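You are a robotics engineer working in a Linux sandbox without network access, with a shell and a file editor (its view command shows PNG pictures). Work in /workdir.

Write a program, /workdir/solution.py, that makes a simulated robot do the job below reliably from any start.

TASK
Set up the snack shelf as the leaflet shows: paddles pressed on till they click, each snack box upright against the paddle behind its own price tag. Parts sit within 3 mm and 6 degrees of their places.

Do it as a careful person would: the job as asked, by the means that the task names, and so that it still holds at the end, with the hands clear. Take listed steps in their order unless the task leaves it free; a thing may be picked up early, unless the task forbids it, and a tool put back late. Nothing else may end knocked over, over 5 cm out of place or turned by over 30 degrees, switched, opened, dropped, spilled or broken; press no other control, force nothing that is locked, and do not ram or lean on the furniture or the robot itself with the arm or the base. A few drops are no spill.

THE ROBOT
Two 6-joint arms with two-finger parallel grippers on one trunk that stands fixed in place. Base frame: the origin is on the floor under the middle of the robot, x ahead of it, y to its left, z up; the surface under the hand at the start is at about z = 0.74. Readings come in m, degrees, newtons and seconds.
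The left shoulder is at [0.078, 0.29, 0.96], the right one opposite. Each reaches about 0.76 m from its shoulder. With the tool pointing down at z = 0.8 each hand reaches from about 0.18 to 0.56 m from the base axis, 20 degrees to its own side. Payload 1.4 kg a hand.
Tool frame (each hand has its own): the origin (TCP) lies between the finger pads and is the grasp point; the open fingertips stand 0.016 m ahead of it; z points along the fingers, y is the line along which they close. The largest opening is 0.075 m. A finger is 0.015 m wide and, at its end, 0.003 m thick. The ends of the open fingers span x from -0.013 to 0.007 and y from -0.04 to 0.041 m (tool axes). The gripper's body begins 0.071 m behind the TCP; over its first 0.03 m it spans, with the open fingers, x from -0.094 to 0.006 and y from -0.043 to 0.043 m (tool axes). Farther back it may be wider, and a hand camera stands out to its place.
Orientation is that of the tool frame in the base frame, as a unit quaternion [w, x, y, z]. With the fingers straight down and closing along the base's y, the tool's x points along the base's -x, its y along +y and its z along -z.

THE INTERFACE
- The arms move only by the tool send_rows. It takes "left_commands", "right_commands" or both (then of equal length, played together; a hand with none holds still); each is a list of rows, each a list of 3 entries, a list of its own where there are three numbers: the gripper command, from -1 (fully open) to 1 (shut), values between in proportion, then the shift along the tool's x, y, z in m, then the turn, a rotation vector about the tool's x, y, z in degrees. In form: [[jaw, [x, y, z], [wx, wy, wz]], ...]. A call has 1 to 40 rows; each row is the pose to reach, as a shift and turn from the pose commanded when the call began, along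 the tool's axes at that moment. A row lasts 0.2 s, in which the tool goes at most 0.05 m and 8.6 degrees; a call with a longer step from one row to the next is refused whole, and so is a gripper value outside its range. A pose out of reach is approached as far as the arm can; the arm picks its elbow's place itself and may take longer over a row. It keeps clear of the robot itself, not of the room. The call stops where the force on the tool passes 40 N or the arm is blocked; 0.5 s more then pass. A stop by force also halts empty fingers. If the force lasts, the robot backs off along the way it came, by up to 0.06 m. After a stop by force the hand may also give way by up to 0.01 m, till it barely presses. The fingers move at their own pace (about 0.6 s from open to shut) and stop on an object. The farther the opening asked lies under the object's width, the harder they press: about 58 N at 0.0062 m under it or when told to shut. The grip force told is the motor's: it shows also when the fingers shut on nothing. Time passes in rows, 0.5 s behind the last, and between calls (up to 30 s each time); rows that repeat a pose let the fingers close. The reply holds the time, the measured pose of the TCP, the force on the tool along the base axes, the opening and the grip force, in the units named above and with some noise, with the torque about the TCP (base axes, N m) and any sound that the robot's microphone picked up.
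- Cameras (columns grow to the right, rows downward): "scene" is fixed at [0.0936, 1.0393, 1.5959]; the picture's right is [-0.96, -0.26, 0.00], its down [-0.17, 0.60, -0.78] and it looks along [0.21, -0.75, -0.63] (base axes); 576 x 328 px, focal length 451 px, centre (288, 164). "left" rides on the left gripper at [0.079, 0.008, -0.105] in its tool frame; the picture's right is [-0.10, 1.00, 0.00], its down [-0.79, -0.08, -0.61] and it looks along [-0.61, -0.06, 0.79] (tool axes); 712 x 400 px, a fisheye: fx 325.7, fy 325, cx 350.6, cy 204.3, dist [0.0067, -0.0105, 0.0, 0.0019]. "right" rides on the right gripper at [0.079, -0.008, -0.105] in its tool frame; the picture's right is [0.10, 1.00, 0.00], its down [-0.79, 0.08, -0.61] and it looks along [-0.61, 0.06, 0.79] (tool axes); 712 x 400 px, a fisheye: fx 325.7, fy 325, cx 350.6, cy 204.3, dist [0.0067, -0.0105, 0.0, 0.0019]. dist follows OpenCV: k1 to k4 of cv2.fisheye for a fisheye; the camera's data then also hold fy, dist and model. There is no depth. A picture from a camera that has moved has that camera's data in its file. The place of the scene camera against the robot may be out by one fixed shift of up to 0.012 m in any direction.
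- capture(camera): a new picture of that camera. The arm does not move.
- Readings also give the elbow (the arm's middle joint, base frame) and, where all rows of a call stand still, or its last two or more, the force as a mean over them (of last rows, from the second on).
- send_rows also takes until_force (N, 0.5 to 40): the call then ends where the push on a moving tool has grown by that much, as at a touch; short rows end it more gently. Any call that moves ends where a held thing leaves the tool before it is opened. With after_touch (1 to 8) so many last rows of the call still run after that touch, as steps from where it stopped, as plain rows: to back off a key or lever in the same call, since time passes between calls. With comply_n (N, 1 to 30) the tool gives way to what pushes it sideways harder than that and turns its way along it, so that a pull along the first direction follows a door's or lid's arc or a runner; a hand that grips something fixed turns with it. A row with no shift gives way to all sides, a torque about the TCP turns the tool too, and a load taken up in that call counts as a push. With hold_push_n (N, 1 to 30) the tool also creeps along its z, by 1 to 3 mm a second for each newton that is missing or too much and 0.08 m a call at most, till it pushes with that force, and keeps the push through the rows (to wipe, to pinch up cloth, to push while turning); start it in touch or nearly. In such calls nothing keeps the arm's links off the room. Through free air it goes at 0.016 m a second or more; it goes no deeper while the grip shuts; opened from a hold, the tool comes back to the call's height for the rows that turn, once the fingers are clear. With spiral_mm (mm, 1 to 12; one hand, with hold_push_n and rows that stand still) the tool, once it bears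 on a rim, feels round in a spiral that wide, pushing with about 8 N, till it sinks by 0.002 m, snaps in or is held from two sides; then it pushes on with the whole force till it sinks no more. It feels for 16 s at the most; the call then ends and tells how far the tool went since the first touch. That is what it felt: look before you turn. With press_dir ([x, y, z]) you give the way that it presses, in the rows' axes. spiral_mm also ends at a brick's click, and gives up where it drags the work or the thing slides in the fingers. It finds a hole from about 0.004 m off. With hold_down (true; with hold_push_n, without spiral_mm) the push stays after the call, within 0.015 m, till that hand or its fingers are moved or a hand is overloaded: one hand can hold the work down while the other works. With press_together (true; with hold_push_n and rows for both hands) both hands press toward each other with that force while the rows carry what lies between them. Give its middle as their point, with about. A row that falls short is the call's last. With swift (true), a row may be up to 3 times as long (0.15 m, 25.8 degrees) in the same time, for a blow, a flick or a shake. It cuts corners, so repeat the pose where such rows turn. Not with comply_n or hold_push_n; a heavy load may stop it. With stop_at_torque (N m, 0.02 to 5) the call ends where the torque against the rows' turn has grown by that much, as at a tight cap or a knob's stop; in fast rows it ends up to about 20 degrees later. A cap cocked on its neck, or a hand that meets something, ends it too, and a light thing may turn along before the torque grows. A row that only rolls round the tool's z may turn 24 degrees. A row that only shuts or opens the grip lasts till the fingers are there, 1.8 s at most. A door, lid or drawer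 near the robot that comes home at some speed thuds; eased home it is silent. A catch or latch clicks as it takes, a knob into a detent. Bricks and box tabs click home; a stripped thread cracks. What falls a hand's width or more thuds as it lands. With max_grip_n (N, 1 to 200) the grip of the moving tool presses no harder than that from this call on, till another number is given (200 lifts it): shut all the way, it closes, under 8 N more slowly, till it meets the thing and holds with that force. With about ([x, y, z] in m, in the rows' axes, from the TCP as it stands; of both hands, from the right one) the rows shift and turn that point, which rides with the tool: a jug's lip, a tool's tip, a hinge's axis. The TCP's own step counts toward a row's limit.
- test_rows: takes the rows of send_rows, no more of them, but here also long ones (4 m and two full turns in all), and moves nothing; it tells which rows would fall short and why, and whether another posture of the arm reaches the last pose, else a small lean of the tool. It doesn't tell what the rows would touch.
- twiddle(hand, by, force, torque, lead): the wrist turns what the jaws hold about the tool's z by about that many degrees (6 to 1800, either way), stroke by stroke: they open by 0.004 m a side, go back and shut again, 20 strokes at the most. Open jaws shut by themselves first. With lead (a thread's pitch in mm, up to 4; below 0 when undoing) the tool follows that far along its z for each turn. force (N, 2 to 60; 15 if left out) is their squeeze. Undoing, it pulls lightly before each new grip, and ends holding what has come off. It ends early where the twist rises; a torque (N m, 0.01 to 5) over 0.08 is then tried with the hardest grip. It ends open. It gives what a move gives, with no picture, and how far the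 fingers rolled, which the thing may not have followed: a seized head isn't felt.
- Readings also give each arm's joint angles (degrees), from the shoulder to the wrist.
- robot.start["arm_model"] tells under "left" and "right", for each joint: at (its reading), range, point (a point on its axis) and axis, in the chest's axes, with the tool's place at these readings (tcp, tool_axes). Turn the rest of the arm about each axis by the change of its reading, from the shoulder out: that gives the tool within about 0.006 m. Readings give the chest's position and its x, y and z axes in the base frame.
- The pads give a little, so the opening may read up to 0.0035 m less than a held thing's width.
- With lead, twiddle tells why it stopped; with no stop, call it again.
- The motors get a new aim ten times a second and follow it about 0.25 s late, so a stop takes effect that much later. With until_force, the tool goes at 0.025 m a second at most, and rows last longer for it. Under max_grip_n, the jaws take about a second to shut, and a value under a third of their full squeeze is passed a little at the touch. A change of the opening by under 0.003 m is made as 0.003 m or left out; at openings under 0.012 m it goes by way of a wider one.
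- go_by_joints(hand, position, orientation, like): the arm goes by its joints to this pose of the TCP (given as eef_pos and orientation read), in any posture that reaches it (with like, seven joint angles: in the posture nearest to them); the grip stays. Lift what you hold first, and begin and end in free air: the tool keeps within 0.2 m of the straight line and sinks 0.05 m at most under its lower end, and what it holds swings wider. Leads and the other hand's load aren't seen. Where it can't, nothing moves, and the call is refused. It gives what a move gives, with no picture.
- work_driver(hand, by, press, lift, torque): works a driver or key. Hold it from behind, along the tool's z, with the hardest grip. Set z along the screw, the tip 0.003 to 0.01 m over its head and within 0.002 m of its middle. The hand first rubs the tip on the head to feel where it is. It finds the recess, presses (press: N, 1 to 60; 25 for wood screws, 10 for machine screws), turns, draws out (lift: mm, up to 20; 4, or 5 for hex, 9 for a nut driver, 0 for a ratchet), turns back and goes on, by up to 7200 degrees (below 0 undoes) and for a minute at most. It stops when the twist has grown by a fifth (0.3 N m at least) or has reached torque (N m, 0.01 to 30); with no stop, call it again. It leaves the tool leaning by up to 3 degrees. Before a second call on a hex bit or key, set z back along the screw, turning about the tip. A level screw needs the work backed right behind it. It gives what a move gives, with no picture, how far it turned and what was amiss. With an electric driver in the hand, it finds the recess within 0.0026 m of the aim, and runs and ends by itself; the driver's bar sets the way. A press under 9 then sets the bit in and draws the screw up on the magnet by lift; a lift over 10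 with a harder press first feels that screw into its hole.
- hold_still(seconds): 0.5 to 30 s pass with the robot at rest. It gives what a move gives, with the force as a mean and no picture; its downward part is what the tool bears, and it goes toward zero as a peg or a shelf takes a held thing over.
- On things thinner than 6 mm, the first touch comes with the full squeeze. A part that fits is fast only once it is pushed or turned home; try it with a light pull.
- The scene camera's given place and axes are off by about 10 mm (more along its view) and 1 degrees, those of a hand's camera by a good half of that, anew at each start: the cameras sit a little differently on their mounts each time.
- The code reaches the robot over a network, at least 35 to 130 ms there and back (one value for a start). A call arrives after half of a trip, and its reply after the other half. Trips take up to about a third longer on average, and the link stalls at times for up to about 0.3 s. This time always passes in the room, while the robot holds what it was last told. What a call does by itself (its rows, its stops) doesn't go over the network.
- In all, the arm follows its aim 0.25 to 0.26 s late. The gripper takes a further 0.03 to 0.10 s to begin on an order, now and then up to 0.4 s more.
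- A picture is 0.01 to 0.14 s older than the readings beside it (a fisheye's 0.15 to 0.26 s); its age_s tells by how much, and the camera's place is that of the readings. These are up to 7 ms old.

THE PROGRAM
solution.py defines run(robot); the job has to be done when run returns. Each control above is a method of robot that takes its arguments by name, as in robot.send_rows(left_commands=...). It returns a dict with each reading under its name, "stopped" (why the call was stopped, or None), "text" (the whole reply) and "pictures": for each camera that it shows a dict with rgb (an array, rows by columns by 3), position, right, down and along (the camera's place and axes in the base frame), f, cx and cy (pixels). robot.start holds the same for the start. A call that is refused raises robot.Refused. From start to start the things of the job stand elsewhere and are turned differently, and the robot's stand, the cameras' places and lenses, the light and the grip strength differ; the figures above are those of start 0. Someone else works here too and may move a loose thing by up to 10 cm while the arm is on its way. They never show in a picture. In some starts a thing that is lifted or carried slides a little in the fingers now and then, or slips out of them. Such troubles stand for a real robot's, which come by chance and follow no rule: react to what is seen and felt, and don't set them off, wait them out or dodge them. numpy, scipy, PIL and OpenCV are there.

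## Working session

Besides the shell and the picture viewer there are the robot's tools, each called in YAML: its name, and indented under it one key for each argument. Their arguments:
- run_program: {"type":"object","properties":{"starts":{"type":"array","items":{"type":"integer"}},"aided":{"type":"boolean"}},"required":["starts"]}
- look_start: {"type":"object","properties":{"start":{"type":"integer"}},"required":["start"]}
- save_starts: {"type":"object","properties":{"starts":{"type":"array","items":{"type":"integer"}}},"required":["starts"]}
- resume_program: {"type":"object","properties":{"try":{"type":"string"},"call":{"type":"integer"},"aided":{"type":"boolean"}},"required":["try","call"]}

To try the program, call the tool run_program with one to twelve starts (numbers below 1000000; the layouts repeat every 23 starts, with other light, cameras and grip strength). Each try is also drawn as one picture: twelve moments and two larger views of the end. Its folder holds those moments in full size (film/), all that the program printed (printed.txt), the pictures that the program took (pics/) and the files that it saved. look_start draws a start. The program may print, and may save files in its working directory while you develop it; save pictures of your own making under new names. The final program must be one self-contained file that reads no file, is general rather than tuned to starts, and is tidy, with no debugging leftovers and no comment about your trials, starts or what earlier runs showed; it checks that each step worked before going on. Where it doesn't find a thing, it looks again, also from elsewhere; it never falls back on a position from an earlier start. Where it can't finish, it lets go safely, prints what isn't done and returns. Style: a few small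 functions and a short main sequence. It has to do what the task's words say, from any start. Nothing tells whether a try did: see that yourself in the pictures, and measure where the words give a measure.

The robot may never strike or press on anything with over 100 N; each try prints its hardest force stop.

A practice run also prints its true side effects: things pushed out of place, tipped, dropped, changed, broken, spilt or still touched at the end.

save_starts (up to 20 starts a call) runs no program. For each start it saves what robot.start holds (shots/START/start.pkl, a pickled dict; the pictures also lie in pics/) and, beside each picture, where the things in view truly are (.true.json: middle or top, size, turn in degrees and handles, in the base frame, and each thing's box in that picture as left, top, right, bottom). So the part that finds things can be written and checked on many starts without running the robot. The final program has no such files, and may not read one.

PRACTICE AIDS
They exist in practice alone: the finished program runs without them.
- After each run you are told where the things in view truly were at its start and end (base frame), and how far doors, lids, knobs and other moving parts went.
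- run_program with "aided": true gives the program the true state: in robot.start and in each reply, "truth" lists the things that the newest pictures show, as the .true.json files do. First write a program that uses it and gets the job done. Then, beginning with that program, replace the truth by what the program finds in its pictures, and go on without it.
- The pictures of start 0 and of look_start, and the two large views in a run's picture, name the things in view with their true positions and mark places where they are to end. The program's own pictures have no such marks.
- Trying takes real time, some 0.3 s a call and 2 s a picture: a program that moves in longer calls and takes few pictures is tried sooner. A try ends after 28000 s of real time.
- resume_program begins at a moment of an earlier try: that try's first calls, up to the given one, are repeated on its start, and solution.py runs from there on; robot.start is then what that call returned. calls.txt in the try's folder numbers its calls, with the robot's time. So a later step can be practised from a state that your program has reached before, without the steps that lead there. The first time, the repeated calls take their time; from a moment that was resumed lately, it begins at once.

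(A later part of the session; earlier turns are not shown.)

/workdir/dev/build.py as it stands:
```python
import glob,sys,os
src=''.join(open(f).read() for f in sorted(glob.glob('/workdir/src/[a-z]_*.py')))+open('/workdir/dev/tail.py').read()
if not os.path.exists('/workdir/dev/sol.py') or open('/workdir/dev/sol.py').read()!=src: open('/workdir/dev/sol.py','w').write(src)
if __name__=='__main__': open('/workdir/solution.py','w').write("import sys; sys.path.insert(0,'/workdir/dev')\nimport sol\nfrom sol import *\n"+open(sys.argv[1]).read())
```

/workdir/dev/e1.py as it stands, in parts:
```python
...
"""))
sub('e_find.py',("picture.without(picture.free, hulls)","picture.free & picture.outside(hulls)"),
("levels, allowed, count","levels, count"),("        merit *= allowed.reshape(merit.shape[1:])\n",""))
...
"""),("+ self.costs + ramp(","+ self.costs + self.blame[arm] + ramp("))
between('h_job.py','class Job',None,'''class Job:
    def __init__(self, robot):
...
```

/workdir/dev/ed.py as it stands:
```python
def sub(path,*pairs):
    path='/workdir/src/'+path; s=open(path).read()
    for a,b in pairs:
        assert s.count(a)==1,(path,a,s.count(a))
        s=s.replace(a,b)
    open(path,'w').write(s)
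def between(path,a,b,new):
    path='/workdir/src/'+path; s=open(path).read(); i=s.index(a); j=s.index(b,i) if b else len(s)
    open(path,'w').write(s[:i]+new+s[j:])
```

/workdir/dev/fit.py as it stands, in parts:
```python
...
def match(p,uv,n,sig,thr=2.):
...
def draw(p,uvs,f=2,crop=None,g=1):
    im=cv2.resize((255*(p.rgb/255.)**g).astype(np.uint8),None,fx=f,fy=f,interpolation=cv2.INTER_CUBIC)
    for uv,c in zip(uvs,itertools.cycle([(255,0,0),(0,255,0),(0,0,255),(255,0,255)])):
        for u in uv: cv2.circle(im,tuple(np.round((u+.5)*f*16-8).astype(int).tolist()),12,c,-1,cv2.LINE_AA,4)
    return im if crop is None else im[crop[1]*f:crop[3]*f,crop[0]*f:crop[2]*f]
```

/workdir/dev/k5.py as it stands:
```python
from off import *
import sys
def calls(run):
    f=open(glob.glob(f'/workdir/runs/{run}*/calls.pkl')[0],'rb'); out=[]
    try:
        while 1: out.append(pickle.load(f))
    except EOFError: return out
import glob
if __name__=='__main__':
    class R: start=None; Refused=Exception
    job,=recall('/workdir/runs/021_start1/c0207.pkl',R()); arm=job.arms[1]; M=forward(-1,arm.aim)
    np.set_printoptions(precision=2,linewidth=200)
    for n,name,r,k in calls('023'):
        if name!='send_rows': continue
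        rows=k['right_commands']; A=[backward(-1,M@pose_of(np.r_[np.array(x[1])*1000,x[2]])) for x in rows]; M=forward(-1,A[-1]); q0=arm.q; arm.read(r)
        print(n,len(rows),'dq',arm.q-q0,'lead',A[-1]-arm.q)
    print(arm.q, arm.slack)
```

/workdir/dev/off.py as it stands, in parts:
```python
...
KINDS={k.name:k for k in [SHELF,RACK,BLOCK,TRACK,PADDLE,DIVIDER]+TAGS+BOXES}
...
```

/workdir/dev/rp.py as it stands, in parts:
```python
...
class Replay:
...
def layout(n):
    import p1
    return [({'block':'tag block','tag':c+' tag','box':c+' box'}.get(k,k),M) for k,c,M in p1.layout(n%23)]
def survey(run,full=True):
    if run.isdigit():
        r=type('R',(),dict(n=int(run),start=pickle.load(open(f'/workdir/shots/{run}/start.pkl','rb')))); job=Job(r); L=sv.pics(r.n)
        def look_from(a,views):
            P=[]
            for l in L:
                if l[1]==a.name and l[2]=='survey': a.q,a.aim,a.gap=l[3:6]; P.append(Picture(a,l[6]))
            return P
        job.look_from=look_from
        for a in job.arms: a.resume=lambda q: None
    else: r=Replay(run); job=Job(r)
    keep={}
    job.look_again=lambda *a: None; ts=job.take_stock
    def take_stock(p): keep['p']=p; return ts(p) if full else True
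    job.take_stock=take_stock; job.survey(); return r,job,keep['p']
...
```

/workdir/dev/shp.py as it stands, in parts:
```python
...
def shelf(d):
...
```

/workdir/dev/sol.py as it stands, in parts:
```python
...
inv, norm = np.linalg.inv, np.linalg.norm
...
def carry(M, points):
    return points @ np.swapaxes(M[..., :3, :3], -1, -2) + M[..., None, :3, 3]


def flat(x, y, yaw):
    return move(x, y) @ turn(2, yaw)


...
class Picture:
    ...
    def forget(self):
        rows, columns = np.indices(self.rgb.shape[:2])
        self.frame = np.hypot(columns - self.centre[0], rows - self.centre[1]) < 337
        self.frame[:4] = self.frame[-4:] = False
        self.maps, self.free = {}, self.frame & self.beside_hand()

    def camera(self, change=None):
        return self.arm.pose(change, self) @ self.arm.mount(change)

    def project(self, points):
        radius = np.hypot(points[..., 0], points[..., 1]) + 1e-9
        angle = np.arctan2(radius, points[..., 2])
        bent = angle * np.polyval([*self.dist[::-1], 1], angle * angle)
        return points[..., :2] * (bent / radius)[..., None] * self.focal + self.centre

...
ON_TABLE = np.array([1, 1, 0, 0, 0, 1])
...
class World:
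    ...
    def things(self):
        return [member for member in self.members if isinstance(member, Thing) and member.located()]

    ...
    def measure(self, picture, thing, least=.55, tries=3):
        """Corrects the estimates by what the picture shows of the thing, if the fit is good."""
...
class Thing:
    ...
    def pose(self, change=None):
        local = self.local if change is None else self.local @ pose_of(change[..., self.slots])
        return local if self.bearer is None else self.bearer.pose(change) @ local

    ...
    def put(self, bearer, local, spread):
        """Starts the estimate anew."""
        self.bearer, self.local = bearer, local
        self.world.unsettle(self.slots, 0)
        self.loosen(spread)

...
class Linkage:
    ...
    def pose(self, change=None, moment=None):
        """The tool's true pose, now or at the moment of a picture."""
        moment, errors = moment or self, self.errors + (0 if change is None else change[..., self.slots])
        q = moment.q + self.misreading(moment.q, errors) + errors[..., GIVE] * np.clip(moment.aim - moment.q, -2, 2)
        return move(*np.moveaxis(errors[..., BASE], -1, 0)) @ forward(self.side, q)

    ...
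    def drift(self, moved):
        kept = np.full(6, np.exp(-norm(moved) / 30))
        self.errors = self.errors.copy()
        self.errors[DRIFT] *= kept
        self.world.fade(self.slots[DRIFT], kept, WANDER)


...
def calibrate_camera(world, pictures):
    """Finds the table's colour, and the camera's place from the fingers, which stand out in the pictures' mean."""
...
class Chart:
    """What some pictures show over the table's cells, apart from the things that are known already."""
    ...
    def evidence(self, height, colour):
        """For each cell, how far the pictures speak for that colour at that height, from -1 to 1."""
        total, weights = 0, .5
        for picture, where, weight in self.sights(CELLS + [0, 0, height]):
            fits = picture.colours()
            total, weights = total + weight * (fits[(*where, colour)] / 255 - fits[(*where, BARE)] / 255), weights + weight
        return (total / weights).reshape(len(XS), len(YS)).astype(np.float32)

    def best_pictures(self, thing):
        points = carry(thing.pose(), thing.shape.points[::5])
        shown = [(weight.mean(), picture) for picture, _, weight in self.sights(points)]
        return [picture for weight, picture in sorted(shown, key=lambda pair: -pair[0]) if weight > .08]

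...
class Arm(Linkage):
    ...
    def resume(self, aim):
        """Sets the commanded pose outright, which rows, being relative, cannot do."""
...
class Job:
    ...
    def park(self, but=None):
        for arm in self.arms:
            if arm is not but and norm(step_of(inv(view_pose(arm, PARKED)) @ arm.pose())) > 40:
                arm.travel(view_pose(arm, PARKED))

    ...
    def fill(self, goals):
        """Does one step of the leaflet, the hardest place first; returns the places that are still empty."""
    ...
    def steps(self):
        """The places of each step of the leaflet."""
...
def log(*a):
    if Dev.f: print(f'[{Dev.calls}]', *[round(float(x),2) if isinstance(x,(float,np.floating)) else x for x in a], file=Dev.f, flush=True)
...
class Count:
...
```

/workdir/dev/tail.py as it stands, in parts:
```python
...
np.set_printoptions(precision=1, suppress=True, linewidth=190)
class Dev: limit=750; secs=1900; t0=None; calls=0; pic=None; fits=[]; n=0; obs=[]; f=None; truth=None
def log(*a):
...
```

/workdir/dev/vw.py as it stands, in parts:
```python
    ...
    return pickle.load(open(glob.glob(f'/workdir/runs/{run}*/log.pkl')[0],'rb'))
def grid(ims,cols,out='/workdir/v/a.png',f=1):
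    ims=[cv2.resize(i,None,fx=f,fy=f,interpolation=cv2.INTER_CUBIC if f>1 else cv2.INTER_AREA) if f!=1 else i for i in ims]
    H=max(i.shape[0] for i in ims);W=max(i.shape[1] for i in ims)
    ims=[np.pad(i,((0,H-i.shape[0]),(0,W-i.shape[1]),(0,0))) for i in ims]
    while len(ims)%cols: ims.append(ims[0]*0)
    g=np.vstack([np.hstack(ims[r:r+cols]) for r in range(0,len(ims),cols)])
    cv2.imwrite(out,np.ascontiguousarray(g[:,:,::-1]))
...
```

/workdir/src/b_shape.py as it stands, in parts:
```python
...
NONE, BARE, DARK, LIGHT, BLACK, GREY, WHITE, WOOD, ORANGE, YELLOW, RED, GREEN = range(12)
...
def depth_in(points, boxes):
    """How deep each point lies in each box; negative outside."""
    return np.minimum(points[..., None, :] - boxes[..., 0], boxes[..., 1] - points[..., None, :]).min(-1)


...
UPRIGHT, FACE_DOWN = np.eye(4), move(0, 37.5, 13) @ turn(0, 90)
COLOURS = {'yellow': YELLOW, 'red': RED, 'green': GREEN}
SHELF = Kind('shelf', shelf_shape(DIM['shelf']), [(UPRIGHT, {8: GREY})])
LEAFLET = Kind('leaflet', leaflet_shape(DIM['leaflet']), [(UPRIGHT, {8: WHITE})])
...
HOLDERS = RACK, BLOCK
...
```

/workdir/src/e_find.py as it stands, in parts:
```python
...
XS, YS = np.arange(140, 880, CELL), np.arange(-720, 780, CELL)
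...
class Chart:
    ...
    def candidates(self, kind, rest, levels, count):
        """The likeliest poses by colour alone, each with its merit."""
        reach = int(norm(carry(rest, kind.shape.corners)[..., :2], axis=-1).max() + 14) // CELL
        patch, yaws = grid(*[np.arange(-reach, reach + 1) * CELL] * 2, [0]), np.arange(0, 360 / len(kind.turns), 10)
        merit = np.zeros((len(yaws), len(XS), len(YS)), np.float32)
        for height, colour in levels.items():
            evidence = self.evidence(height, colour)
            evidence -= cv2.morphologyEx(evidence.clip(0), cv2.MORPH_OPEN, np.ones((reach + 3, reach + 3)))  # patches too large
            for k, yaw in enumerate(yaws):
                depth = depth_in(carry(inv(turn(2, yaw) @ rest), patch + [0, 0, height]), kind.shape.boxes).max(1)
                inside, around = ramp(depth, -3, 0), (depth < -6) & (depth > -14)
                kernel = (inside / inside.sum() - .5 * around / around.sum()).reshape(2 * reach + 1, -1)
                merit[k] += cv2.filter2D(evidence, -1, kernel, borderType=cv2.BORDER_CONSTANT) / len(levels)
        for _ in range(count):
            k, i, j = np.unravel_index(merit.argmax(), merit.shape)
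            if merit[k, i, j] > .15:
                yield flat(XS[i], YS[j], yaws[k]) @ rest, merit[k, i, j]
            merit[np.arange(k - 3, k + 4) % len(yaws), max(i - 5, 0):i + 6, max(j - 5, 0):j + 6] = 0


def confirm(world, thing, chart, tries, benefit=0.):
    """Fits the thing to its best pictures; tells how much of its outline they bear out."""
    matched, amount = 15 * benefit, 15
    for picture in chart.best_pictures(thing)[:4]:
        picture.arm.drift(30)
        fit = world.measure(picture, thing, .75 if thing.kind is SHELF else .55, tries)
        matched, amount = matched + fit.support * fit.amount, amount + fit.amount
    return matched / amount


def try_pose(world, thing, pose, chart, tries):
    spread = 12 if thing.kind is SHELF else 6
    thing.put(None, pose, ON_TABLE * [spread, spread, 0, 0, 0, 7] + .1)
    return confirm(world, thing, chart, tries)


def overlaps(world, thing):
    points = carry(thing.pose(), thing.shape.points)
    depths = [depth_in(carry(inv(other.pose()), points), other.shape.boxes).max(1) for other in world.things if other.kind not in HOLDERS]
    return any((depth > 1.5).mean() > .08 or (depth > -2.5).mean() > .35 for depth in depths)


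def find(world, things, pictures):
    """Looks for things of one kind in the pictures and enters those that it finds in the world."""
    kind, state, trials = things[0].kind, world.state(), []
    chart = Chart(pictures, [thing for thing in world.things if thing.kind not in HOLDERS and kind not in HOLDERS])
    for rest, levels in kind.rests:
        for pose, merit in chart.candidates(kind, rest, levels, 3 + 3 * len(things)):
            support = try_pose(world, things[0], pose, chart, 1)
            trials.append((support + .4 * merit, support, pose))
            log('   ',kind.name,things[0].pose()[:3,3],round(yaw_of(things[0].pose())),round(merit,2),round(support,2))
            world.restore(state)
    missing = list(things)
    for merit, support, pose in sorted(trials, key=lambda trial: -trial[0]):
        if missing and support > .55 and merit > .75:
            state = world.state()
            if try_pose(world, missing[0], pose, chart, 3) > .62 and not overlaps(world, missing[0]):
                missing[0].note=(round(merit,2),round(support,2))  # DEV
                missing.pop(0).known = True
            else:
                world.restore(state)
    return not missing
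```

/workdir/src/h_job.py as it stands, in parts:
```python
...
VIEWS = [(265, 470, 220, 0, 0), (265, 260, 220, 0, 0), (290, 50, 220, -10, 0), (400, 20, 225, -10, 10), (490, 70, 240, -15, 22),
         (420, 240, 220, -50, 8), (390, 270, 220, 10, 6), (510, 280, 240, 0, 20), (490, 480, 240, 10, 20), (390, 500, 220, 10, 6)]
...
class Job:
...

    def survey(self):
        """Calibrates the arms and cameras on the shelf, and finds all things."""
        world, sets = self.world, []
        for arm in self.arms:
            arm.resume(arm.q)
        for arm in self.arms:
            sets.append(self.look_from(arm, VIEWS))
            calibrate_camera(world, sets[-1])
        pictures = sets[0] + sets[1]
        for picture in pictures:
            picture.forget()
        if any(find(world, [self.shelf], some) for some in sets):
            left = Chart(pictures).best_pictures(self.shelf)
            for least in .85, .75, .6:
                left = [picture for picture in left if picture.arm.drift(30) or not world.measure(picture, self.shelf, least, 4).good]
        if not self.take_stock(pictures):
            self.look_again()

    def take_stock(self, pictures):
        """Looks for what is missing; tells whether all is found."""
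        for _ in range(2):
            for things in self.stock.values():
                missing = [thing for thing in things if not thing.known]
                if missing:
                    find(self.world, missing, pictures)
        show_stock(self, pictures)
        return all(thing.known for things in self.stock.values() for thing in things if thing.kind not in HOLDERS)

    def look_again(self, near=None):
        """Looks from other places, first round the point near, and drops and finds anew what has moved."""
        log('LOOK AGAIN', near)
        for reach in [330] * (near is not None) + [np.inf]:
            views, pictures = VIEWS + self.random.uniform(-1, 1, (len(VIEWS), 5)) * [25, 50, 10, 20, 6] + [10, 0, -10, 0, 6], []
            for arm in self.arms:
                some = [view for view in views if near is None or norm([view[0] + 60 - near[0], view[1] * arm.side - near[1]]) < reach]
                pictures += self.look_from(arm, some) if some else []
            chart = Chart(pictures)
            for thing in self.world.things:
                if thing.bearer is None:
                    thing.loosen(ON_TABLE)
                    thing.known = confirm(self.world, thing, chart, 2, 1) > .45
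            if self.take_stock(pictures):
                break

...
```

```bash
cd /workdir/dev; cat > /tmp/t.py <<'EOF'
from rp import *
import sys
run,name=sys.argv[1:3]
def lg(*a):
    if len(a)>1 and a[1]==name: print(*a)
sol.log=lg
r,job,P=survey(run); tr=layout(r.n); G=job.shelf.pose()@inv([M for k,M in tr if k=='shelf'][0]); K=KINDS[name]; t=[t for t in job.stock[K] if not t.known][0]
M=max([G@M for k,M in tr if k==name],key=lambda M: min([norm((M-o.pose())[:2,3]) for o in job.stock[K] if o.known]+[999])); print(M[:2,3]); t.put(None,M,ON_TABLE*3+.1); ims=[]
for p in Chart(P).best_pictures(t)[:4]:
    u=p.project(carry(inv(p.camera())@M,np.array([[0,0,14.]])))[0].astype(int); a,b=np.clip(u[1]-50,0,300),np.clip(u[0]-60,0,592)
    F=job.world.fit(p,t,3); print(F.support,F.amount); ims+=[draw(p,[F],3,(b,a,b+120,a+100))]
sheet(ims,4,f=1); os.rename('/workdir/v/a.png',f'/tmp/a{run}.png')
EOF
./py /tmp/t.py 0 "green tag" > /tmp/o1 & ./py /tmp/t.py 9 "green tag"; wait; cat /tmp/o1; ./py /tmp/t.py 10 track | tail -18; ./py -c "
import cv2,numpy as np
cv2.imwrite('/workdir/v/a.png',cv2.vconcat([cv2.resize(cv2.imread(f'/tmp/a{n}.png'),(1440,300)) for n in (0,9,10)]))"
```

```text
    green tag [ 446.9 -409.8    4. ] 85 0.52 0.57
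    green tag [402.  554.7   4. ] 90 0.3 0.42
    green tag [472.7 591.3   4. ] 0 0.29 0.38
    green tag [419.8 576.1   4. ] 0 0.29 0.38
    green tag [473.2 566.1   4. ] 91 0.29 0.32
    green tag [ 446.9 -404.9    4. ] 86 0.27 0.52
    green tag [ 447.4 -409.7    4. ] 85 0.57 0.59
    green tag [ 447.5 -405.5    4. ] 86 0.32 0.48
    green tag [401.8 557.9   4. ] 90 0.3 0.43
    green tag [471.3 591.7   4. ] 3 0.29 0.36
    green tag [ 437.5 -402.2    4. ] 46 0.29 0.36
    green tag [415.9 575.    4. ] 1 0.29 0.41
[ 447.1 -410.9]
0.9483897818761344 20.12668033864312
0 0
0 0
0.8546617036900478 9.664592373921375
    green tag [476. 616.   4.] 90 0.47 0.31
    green tag [420. 616.   4.] 90 0.46 0.27
    green tag [448. 616.   4.] 90 0.46 0.33
    green tag [460.5 607.5   4. ] 0 0.43 0.44
    green tag [428. 613.   4.] 49 0.43 0.27
    green tag [451.  619.8   4. ] 49 0.43 0.46
    green tag [420. 616.   4.] 90 0.46 0.29
    green tag [472. 612.   4.] 90 0.45 0.32
    green tag [448. 616.   4.] 90 0.44 0.32
    green tag [460.7 609.8   4. ] 1 0.44 0.43
    green tag [427.6 612.8   4. ] 49 0.43 0.3
    green tag [451.1 620.1   4. ] 49 0.43 0.45
[ 262.3 -224.9]
0.969175636746392 18.571754243689327
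0.942034791924881 17.861613108128168
0.9749317576706901 17.399981439116395
0.9227256969207814 14.855971915393956
    track [352. 396.   0.] 180 0.28 0.37
    track [410.9 364.1  -0. ] 119 0.27 0.93
    track [384. 388.   0.] 150 0.27 0.75
    track [308. 284.   0.] -40 0.27 0.2
    track [352. 268.   0.] 0 0.26 0.29
    track [288. 312.   0.] -70 0.25 0.21
    track [402.2 361.1  -0. ] -61 0.25 0.82
    track [408. 364.   0.] 120 0.26 0.0
    track [404. 360.   0.] -60 0.26 0.0
    track [302.4 619.5   0. ] 65 0.24 0.93
    track [140. -88.   0.] 180 0.22 0.24
    track [ 140. -112.    0.] 180 0.21 0.27
    track [409.9 364.4  -0. ] 118 0.21 0.79
    track [ 144. -148.    0.] 180 0.21 0.26
    track [176. 228.   0.] -40 0.21 0.2
    track [401.2 361.7  -0. ] -61 0.21 0.8
[223.6 339. ]
0.9853948502390466 109.87359047869106
```

View /workdir/v/a.png

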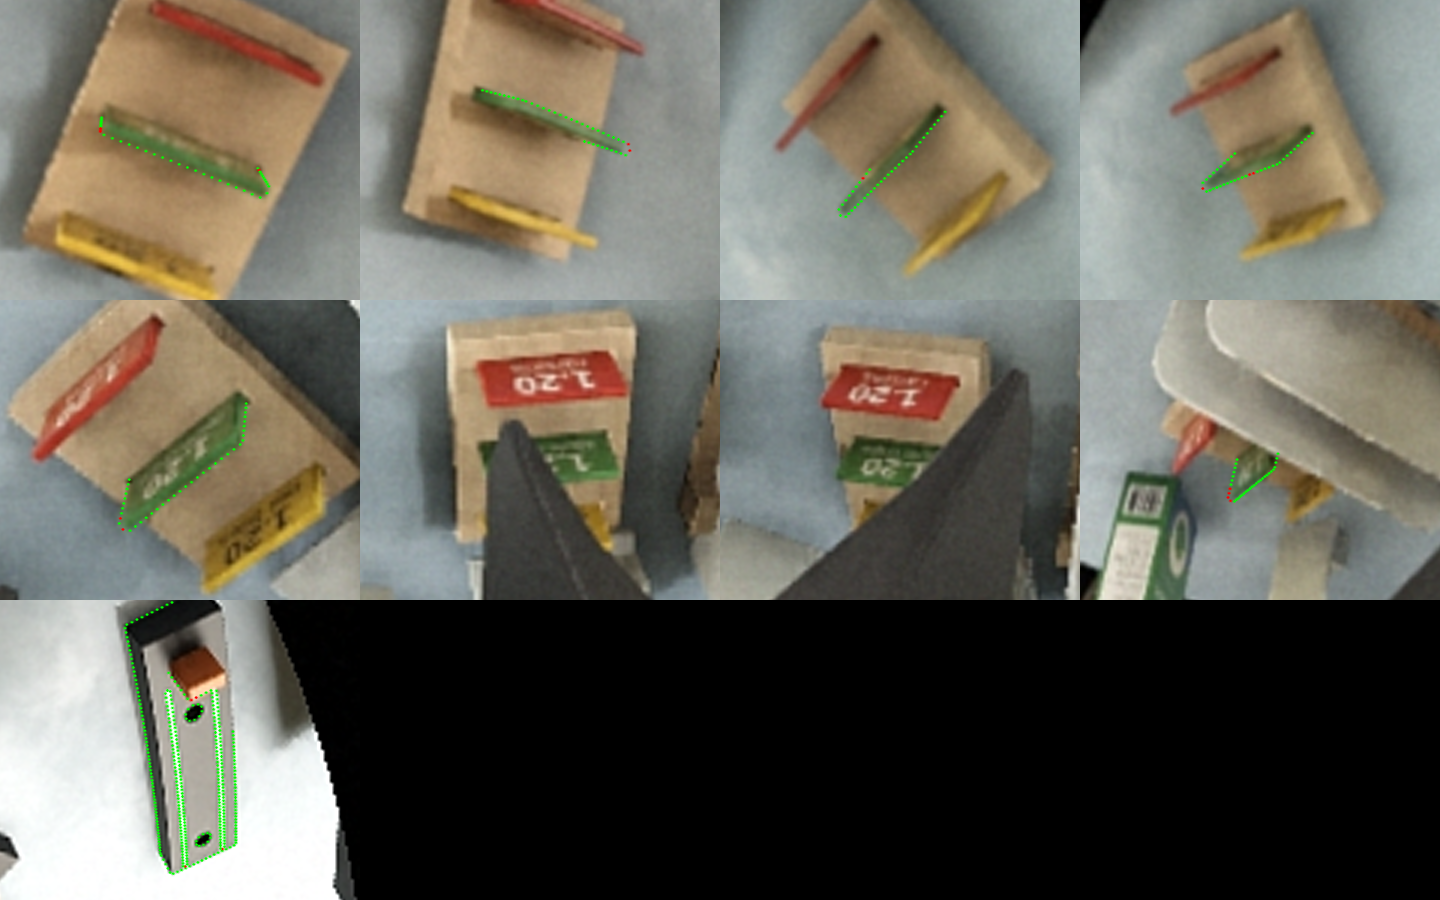

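```bash
cat > /tmp/e.py <<'EOF'
from ed import *
sub('e_find.py',("""max(j - 5, 0):j + 6] = 0
""","""max(j - 5, 0):j + 6] = 0
            merit[:, max(i - 20, 0):i + 21, max(j - 20, 0):j + 21] *= .8
"""),("matched, amount = 15 * benefit, 15","matched, amount = 11 * benefit, 11"),
("""        for _ in range(count):
            k, i, j = np.unravel_index(merit.argmax(), merit.shape)
            if merit[k, i, j] > .15:
                yield flat(XS[i], YS[j], yaws[k]) @ rest, merit[k, i, j]
            merit[np""","""        untried = merit.copy()
        for _ in range(count):
            k, i, j = np.unravel_index(untried.argmax(), merit.shape)
            if merit[k, i, j] > .15:
                yield flat(XS[i], YS[j], yaws[k]) @ rest, merit[k, i, j]
            untried[np"""),("            merit[:, max(i - 20","            untried[:, max(i - 20"))
EOF
cd /workdir/dev; ./py /tmp/e.py; (./py rp.py 028_start13 028_start2 0 3 4;) > /tmp/o1 2>&1 & ./py rp.py 9 10 11 12 13; wait; cat /tmp/o1
cat > x6.py <<'EOF'
def run(robot):
    job=Job(Count(robot))
    try:
        job.survey()
        for goals in job.steps():
            empty=job.fill(goals); log('STEP DONE',len(empty),time.process_time())
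            if empty: break
        job.park()
    except Cut: pass
EOF
./py build.py x6.py
```

```text
9 sh74 le84 ye86 re75 gr87 tr96 tr94 tr96 ta82 ye75 re77 gr63 di84 di84 ra81 pa87 pa83 pa78 26s
10 sh83 le83 ye92 re86 gr88 tr94 tr94 MISS:track ta88 ye85 re86 gr87 di87 di80 ra80 pa86 pa79 pa81 26s
11 sh73 le84 ye87 re88 gr87 tr93 tr94 tr96 ta86 ye80 re82 gr79 di86 di76 ra77 pa79 pa79 pa83 21s
12 sh84 le88 ye83 re81 gr86 tr94 tr92 tr91 ta86 ye78 re81 gr81 di87 di84 ra73 pa83 pa74 pa82 19s
13 sh93 le84 ye90 re89 gr74 tr96 tr94 tr93 ta78 ye82 re78 gr77 di86 di78 ra68 pa89 pa84 pa80 22s
028_start13 sh91 le87 ye89 re92 gr84 tr95 tr95 tr91 ta68 ye81 re71 gr77 di90 di84 ra74 pa89 pa86 pa76 25s
028_start2 sh91 le83 ye85 re84 gr78 tr94 tr94 tr96 ta77 ye79 re80 gr81 di90 di78 ra85 pa82 pa79 pa81 24s
0 sh60 le78 ye74!(193,10) MISS:red box MISS:green box MISS:track MISS:track MISS:track ta79!(603,0) ye75!(577,1) re81!(634,0) gr74!(603,1) di69!(354,0) di76!(251,84) ra69!(459,21) pa73!(514,100) pa67!(510,100) pa68!(610,111) 33s
3 sh92 le86 ye88 re75 gr70 tr95 tr96 tr97 ta81 ye82 re81 gr78 di91 di86 ra77 pa83 pa82 pa80 21s
4 sh87 le86 ye83 re86 gr82 tr95 tr94 tr81 ta90 ye79 re83 gr76 di90 di87 ra81 pa89 pa86 pa88 20s
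```

```bash
cat > /tmp/e.py <<'EOF'
from ed import *
sub('e_find.py',("""            untried[:, max(i - 20, 0):i + 21, max(j - 20, 0):j + 21] *= .8
""","""            untried[abs(abs(yaws - yaws[k]) - 180) > 15, max(i - 20, 0):i + 21, max(j - 20, 0):j + 21] *= .8
"""),("""    thing.put(None, pose, ON_TABLE""","""    thing.known = True
    thing.put(None, pose, ON_TABLE"""),
("""    depths = [depth_in(carry(inv(other.pose()), points), other.shape.boxes).max(1) for other in world.things if other.kind not in HOLDERS]
""","""    others = [other for other in world.things if other is not thing and other.bearer is not thing and other.kind not in HOLDERS]
    depths = [depth_in(carry(inv(other.pose()), points), other.shape.boxes).max(1) for other in others]
"""),
("> .62 and not overlaps","> (.72 if kind is SHELF else .62) and not overlaps"),
("missing.pop(0).known = True","missing.pop(0)"))
sub('b_shape.py',("[(UPRIGHT, {8: GREY})]","[(UPRIGHT, {8: GREY}), (UPRIGHT, {8: NONE})]"))
between('h_job.py','    def survey','    def take_stock','''    def survey(self):
        """Calibrates the arms and cameras on the shelf, and finds all things."""
        world, sets = self.world, []
        for arm in self.arms:
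            arm.resume(arm.q)
        for arm in self.arms:
            sets.append(self.look_from(arm, VIEWS))
            calibrate_camera(world, sets[-1])
        for _ in range(3):
            pictures = sets[0] + sets[1]
            for picture in pictures:
                picture.forget()
            if any(find(world, [self.shelf], some) for some in sets):
                break
            sets = [self.look_from(arm, self.other_views()) for arm in self.arms]
        else:
            return
        left = Chart(pictures).best_pictures(self.shelf)
        for least in .85, .75, .6:
            left = [picture for picture in left if picture.arm.drift(30) or not world.measure(picture, self.shelf, least, 4).good]
        if not self.take_stock(pictures):
            self.look_again()

    def other_views(self):
        return VIEWS + self.random.uniform(-1, 1, (len(VIEWS), 5)) * [25, 50, 10, 20, 6] + [10, 0, -10, 0, 6]

''')
sub('h_job.py',("views, pictures = VIEWS + self.random.uniform(-1, 1, (len(VIEWS), 5)) * [25, 50, 10, 20, 6] + [10, 0, -10, 0, 6], []","views, pictures = self.other_views(), []"))
EOF
cd /workdir/dev; ./py /tmp/e.py; (./py rp.py 028_start13 0 1 2 3; ./py rp.py 4 5 6) > /tmp/o1 2>&1 & ./py rp.py 7 8 9 11 12; wait; cat /tmp/o1; ./py build.py x6.py
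```

```text
7 sh95 le87 ye87 re87 gr90 tr93 tr94 tr95 ta83 ye83 re85 gr84 di92 di81 ra81 pa90 pa84 pa79 27s
8 sh90 le93 ye86 re86 gr84 tr96 tr97 tr91 ta90 ye81 re82 gr86 di88 di78 ra80 pa87 pa88 pa79 28s
9 sh74 le84 ye86 re75 gr87 tr96 tr94 tr96 ta82 ye75 re77 gr63 di84 di84 ra81 pa87 pa83 pa78 26s
11 sh73 le84 ye87 re88 gr87 tr93 tr94 tr96 ta86 ye80 re82 gr79 di86 di76 ra77 pa79 pa79 pa83 28s
12 sh84 le88 ye83 re81 gr86 tr94 tr92 tr91 ta86 ye78 re81 gr81 di87 di84 ra73 pa83 pa74 pa82 23s
028_start13 sh91 le87 ye89 re92 gr84 tr95 tr95 tr91 ta68 ye81 re71 gr77 di90 di84 ra74 pa89 pa86 pa76 28s
0 sh90 le91 ye85 re76 gr78 tr90 tr95 tr90 ta91 ye80 re84 gr82 di88 di87 ra74 pa88 pa89 pa88 26s
1 sh92 le79 ye88 re87 gr84 tr94 tr95 tr94 ta86 ye84 re82 gr83 di89 di80 ra83 pa88 pa86 pa85 26s
2 sh91 le83 ye87 re82 gr79 tr94 tr88 tr96 ta74 ye81 re76 gr79 di87 di75 ra82 pa86 pa77 pa78 27s
3 sh92 le86 ye88 re75 gr70 tr95 tr96 tr97 ta81 ye82 re81 gr78 di91 di86 ra77 pa83 pa82 pa80 26s
4 sh87 le86 ye83 re86 gr82 tr95 tr94 tr81 ta90 ye79 re83 gr76 di90 di87 ra81 pa89 pa86 pa88 26s
5 sh86 le89 ye81 re87 gr81 tr93 tr92 tr93 ta85 ye84 re84 gr80 di90 di88 ra79 pa86 pa83 pa81 28s
Traceback (most recent call last):
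  File "/workdir/dev/rp.py", line 46, in <module>
    t0=time.process_time(); r,job,P=survey(run); tr=layout(r.n); out=[]
                                    ~~~~~~^^^^^
  File "/workdir/dev/rp.py", line 43, in survey
    job.take_stock=take_stock; job.survey(); return r,job,keep['p']
                                                          ~~~~^^^^^
KeyError: 'p'
```

```bash
cd /workdir/dev; cat > /tmp/t.py <<'EOF'
from rp import *
import sys
n=[0]
def lg(*a):
    if len(a)>1 and a[1]=='shelf' and n[0]<24: print(*a); n[0]+=1
sol.log=lg
tp=sol.try_pose
def tp2(w,t,pose,ch,tries):
    s=tp(w,t,pose,ch,tries)
    if tries==3 and t.kind is SHELF: print('final',s)
    return s
sol.try_pose=tp2
try: survey(sys.argv[1],False)
except KeyError: pass
EOF
./py /tmp/t.py 6 | head -30
```

```text
    shelf [568.  24.   0.] 0 0.8 0.49
    shelf [568.  24.   0.] -170 0.76 0.55
    shelf [ 588. -116.    0.] 10 0.64 0.4
    shelf [ 588. -116.    0.] -170 0.64 0.39
    shelf [568.   0.   0.] 10 0.69 0.48
    shelf [568.   0.   0.] -170 0.68 0.51
    shelf [568.  24.   0.] 0 0.2 0.49
    shelf [568.  24.   0.] -170 0.18 0.55
    shelf [528. -20.   0.] 90 0.17 0.56
final 0.5556085045156699
    shelf [560.  60.   0.] 0 0.74 0.35
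    shelf [560. -60.   0.] 180 0.71 0.36
    shelf [560. -60.   0.] 0 0.7 0.39
    shelf [560.  56.   0.] 180 0.69 0.4
    shelf [560.  84.   0.] 0 0.7 0.33
    shelf [560.  80.   0.] 180 0.64 0.33
    shelf [560.  60.   0.] 0 0.18 0.35
    shelf [560. -60.   0.] 180 0.17 0.36
    shelf [560.  56.   0.] 180 0.16 0.4
    shelf [560. -60.   0.] 0 0.16 0.39
    shelf [560.  84.   0.] 0 0.16 0.33
    shelf [568.  24.   0.] 0 0.8 0.49
    shelf [568.  24.   0.] -170 0.76 0.55
    shelf [ 588. -116.    0.] 10 0.64 0.4
    shelf [ 588. -116.    0.] -170 0.64 0.39
final 0.5556085045156699
final 0.5556085045156699
```

```bash
cd /workdir/dev; cat > /tmp/t.py <<'EOF'
from rp import *
ims=[]
class Stop(Exception): pass
for run in ['6','0','4','9','11','028_start13']:
    got=[]
    def fnd(w,ts,P):
        ch=Chart(P); e=ch.evidence(8,GREY); w_=ch.evidence(8,WHITE); ims.append(np.uint8(np.dstack([e.clip(0),w_.clip(0),(-e).clip(0)])*255)); got.append(1)
        if len(got)==2: ch=Chart(keep+P); e=ch.evidence(8,GREY); w_=ch.evidence(8,WHITE); ims.append(np.uint8(np.dstack([e.clip(0),w_.clip(0),(-e).clip(0)])*255)); raise Stop
        keep[:]=P
    keep=[]; sol.find=fnd
    try: survey(run,False)
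    except Stop: pass
sheet(ims,3,f=1)
EOF
./py /tmp/t.py
```

```text
(no output)
```

View /workdir/v/a.png

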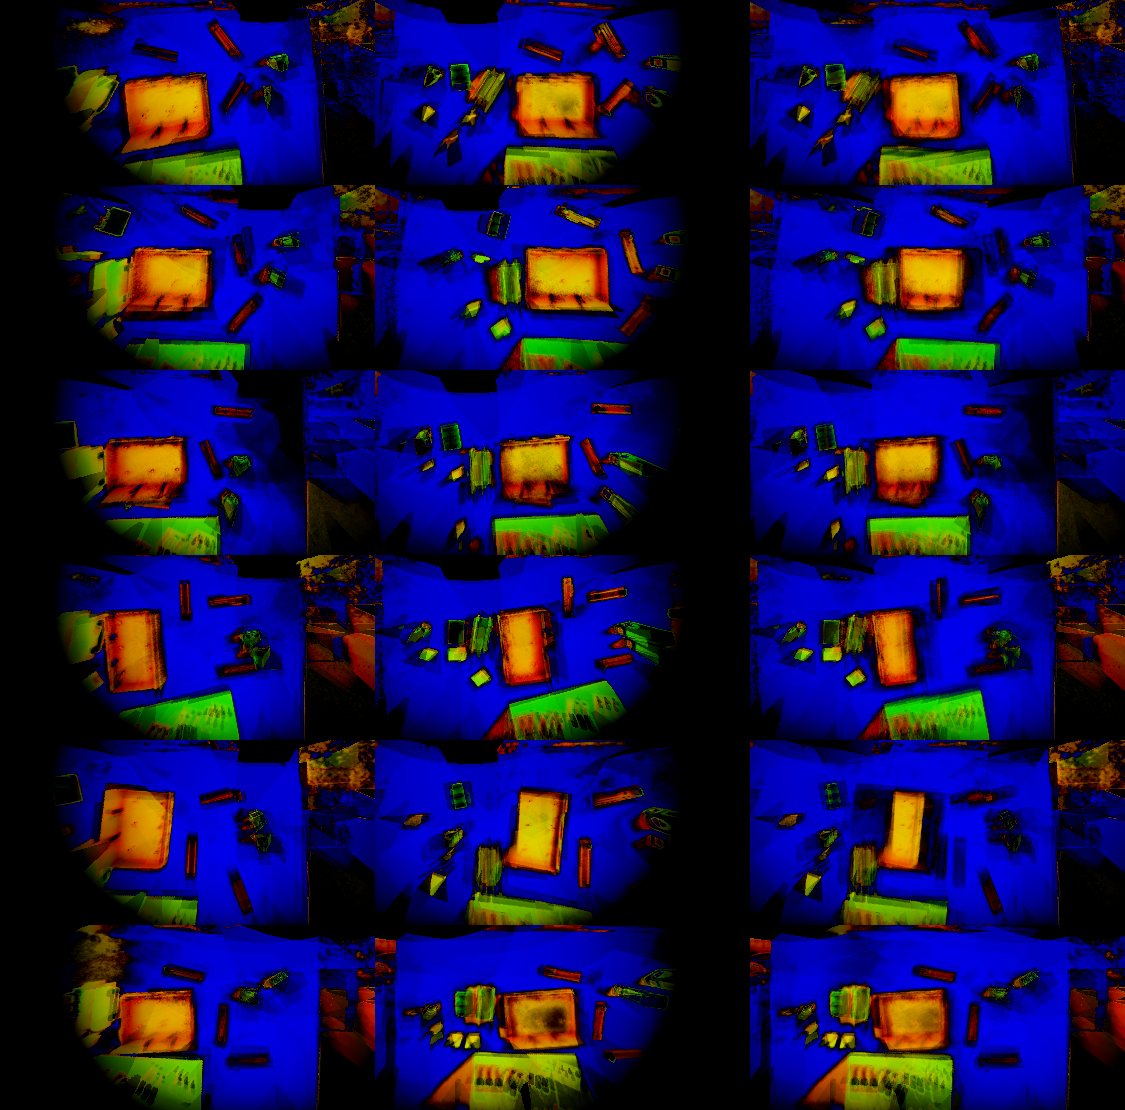

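```bash
cat > /tmp/e.py <<'EOF'
from ed import *
sub('e_find.py',("np.ones((reach + 3, reach + 3)))","np.ones([reach * 8 // 5] * 2))"))
EOF
cd /workdir/dev; ./py /tmp/e.py; (./py rp.py 028_start13 028_start2 0 2 3; ./py rp.py 4 5 6) > /tmp/o1 2>&1 & ./py rp.py 7 8 9 11 12; ./py rp.py 13; wait; cat /tmp/o1; ./py build.py x6.py
```

```text
7 sh79 le87 ye87 re88 gr90 tr94 tr92 tr95 ta83 ye84 re84 gr86 di92 di81 ra82 pa89 pa83 pa81 25s
8 sh90 le93 ye86 re86 gr84 tr96 tr97 tr91 ta90 ye81 re82 gr86 di88 di78 ra80 pa87 pa88 pa79 28s
9 sh74 le84 ye84 re76 gr88 tr96 tr95 tr94 ta81 ye75 re77 gr63 di86 di84 ra81 pa87 pa83 pa80 27s
11 sh73 le84 ye87 re87 gr87 tr93 tr94 tr96 ta86 ye81 re82 gr80 di86 di76 ra77 pa80 pa78 pa82 33s
12 sh84 le88 ye83 re81 gr86 tr94 tr92 tr91 ta86 ye78 re81 gr81 di87 di84 ra73 pa83 pa74 pa82 30s
13 sh93 le84 ye90 re89 gr75 tr96 tr94 tr93 ta78 ye82 re77 gr77 di86 di78 ra67 pa89 pa84 pa80 29s
028_start13 sh93 le87 ye89 re92 gr84 tr95 tr95 tr91 ta69 ye81 re73 gr79 di90 di84 ra73 pa89 pa86 pa76 28s
028_start2 sh91 le83 ye85 re84 gr78 tr94 tr94 tr96 ta77 ye79 re80 gr81 di90 di78 ra85 pa82 pa79 pa81 27s
0 sh89 le91 ye85 re75 gr79 tr90 tr96 tr90 ta91 ye80 re84 gr82 di87 di88 ra74 pa89 pa89 pa88 27s
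2 sh91 le83 ye87 re82 gr79 tr94 tr88 tr96 ta74 ye81 re76 gr79 di87 di75 ra82 pa86 pa77 pa78 27s
3 sh92 le86 ye88 re74 gr71 tr96 tr97 tr95 ta82 ye82 re81 gr78 di86 di91 ra77 pa84 pa84 pa80 30s
4 sh87 le86 ye83 re86 gr82 tr95 tr94 tr81 ta90 ye79 re83 gr76 di90 di87 ra81 pa89 pa86 pa88 28s
5 sh83 le88 ye82 re89 gr82 tr93 tr93 tr93 ta85 ye83 re82 gr79 di89 di88 ra69 pa87 pa82 pa81 30s
Traceback (most recent call last):
  File "/workdir/dev/rp.py", line 46, in <module>
    t0=time.process_time(); r,job,P=survey(run); tr=layout(r.n); out=[]
                                    ~~~~~~^^^^^
  File "/workdir/dev/rp.py", line 43, in survey
    job.take_stock=take_stock; job.survey(); return r,job,keep['p']
                                                          ~~~~^^^^^
KeyError: 'p'
```

```bash
cd /workdir/dev; cat > /tmp/t.py <<'EOF'
from rp import *
import sys
n=[0]
def lg(*a):
    if len(a)>1 and a[1]=='shelf' and n[0]<12: print(*a); n[0]+=1
sol.log=lg
tp=sol.try_pose
def tp2(w,t,pose,ch,tries):
    s=tp(w,t,pose,ch,tries)
    if tries==3 and t.kind is SHELF: print('final',s)
    return s
sol.try_pose=tp2
try: survey(sys.argv[1],False)
except KeyError: pass
EOF
./py /tmp/t.py 6 | head -30
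```

```text
    shelf [568.  24.   0.] 0 0.82 0.49
    shelf [568.  24.   0.] -170 0.78 0.55
    shelf [ 588. -116.    0.] 10 0.69 0.4
    shelf [ 588. -116.    0.] -170 0.69 0.39
    shelf [568.   0.   0.] 10 0.71 0.48
    shelf [568.   0.   0.] -170 0.71 0.51
    shelf [568.  24.   0.] 0 0.2 0.49
    shelf [568.  24.   0.] -170 0.18 0.55
    shelf [528. -20.   0.] 90 0.17 0.56
final 0.5556085045156699
    shelf [560. -60.   0.] 180 0.77 0.36
    shelf [560.  60.   0.] 0 0.76 0.35
    shelf [560. -60.   0.] 0 0.75 0.39
final 0.5556085045156699
final 0.5556085045156699
```

```bash
cat > /tmp/e.py <<'EOF'
from ed import *
sub('e_find.py',("""max(i - 5, 0):i + 6, max(j - 5, 0):j + 6] = 0
            untried[abs(abs(yaws - yaws[k]) - 180) > 15, max(i - 20, 0):i + 21, max(j - 20, 0):j + 21] *= .8
""","""max(i - apart, 0):i + apart + 1, max(j - apart, 0):j + apart + 1] = 0
            untried[:, max(i - 20, 0):i + 21, max(j - 20, 0):j + 21] *= .9
"""),("untried = merit.copy()","untried, apart = merit.copy(), max(5, reach // 4)"),
("def find(world, things, pictures):","def find(world, things, pictures, effort):"),("3 + 3 * len(things)","3 * effort * (1 + len(things))"))
sub('h_job.py',("find(world, [self.shelf], some)","find(world, [self.shelf], some, 2)"),("""        for _ in range(2):
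            for things""","""        for effort in 1, 3:
            for things"""),("find(self.world, missing, pictures)","find(self.world, missing, pictures, effort)"))
EOF
cd /workdir/dev; ./py /tmp/e.py; (./py rp.py 6 028_start13 028_start2 0 2; ./py rp.py 3 4 5) > /tmp/o1 2>&1 & ./py rp.py 7 8 9 10 11; ./py rp.py 12 13; wait; cat /tmp/o1; ./py build.py x6.py
```

```text
7 sh83 le86 ye87 re88 gr91 tr94 tr92 tr95 ta84 ye83 re85 gr86 di91 di81 ra83 pa90 pa84 pa79 32s
8 sh90 le93 ye83 re83 gr87 tr95 tr96 tr91 ta91 ye81 re81 gr86 di87 di78 ra79 pa86 pa88 pa80 30s
9 sh88 le86 ye84 re78 gr87 tr96 tr95 tr95 ta82 ye76 re80 gr62 di86 di83 ra81 pa87 pa82 pa80 29s
10 sh83 le83 ye92 re86 gr88 tr94 tr94 tr91 ta88 ye85 re86 gr87 di87 di86 ra82 pa86 pa79 pa81 33s
11 sh73 le84 ye87 re87 gr87 tr93 tr94 tr96 ta86 ye81 re82 gr80 di86 di76 ra77 pa80 pa78 pa82 36s
12 sh84 le88 ye83 re81 gr86 tr94 tr92 tr91 ta86 ye78 re81 gr81 di87 di84 ra73 pa83 pa83 pa74 29s
13 sh93 le84 ye90 re89 gr75 tr96 tr94 tr93 ta78 ye82 re77 gr77 di86 di78 ra67 pa89 pa84 pa80 32s
6 sh92 le89 ye89 re82 gr86 tr96 tr96 tr94 ta81 ye79 re77 gr77 di89 di84 ra83 pa88 pa80 pa76 30s
028_start13 sh91 le87 ye88 re92 gr85 tr95 tr95 tr92 ta69 ye81 re72 gr79 di89 di84 ra73 pa89 pa83 pa76 31s
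028_start2 sh91 le83 ye85 re84 gr78 tr94 tr94 tr96 ta77 ye79 re80 gr81 di90 di78 ra85 pa82 pa79 pa81 30s
0 sh89 le86 ye84 re76 gr79 tr90 tr96 tr90 ta91 ye82 re83 gr82 di87 di87 ra74 pa89 pa90 pa88 31s
2 sh91 le83 ye87 re82 gr79 tr94 tr88 tr96 ta74 ye81 re76 gr79 di87 di75 ra82 pa86 pa77 pa78 31s
3 sh92 le86 ye86 re72 gr69 tr95 tr95 tr97 ta81 ye83 re81 gr79 di90 di85 ra75 pa84 pa82 pa80 30s
4 sh87 le86 ye83 re86 gr82 tr95 tr94 tr81 ta90 ye79 re83 gr76 di90 di87 ra81 pa89 pa86 pa88 30s
5 sh83 le88 ye82 re89 gr82 tr93 tr93 tr93 ta85 ye83 re82 gr79 di89 di88 ra69 pa87 pa82 pa81 31s
```

```bash
cd /workdir/dev; sed -i 's/limit=750; secs=1900/limit=800; secs=2400/' tail.py; ./py build.py x6.py
cat > ../sm <<'EOF'
#!/usr/bin/env python3
"""compact story of runs: sm RUNGLOB"""
import sys,glob,re
for d in sorted(sum([glob.glob(f'/workdir/runs/{a}' if '_' in a else f'/workdir/runs/{a}_*') for a in sys.argv[1:]],[])):
    out=[]; n=0
    for l in open(d+'/log.txt'):
        m=re.match(r'\[(\d+)\] +(.*)',l)
        if not m: continue
        n,t=int(m[1]),m[2]
        if t.startswith('PLAN'):
            p=re.match(r'PLAN (.*?) ([\d.]+) (left|right) (\S+) to (.*)',t); w=p[1].split()
            nm=w[0][:2] if len(w)==1 else w[0][0]+w[1][0].upper()
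            out.append(f'{n}>' if p[4]=='False' else f'| {n}:{nm}{p[3][0].upper()}{p[4]}'+(f'({float(p[2]):.0f})' if float(p[2])>12 else ''))
        elif t.startswith('seen'): out[-1]+='s'
        elif t.startswith('hover'): out[-1]+='h'
        elif t.startswith('MISSING'): out.append(f'!!{n}:'+t)
        elif t.startswith('LOOK'): out.append(f'LOOK{n}')
        elif t.startswith('STOCK') and 'MISSING' in t: out.append('-'+t[6:-8])
        elif t.startswith('STEP'): out.append('\n   ' if t.split()[2]=='0' else f'UNDONE{t.split()[2]}')
        elif t.startswith('CUT'): out.append('CUT')
        elif t.startswith('text'):
            if 'snap' in t or 'click' in t: out[-1:]=[''.join(out[-1:])+'*']
            elif 'out of reach' in t: out.append(f'<{n} reach>')
            else: out.append(f'<{n} {t[5:70]}>')
        elif t.startswith('EVENT'): out.append(f'<{n} {t[6:]}>')
    print(d.split('/')[-1],' '.join(out),f'end{n}')
EOF
chmod +x ../sm
```

```text
(no output)
```

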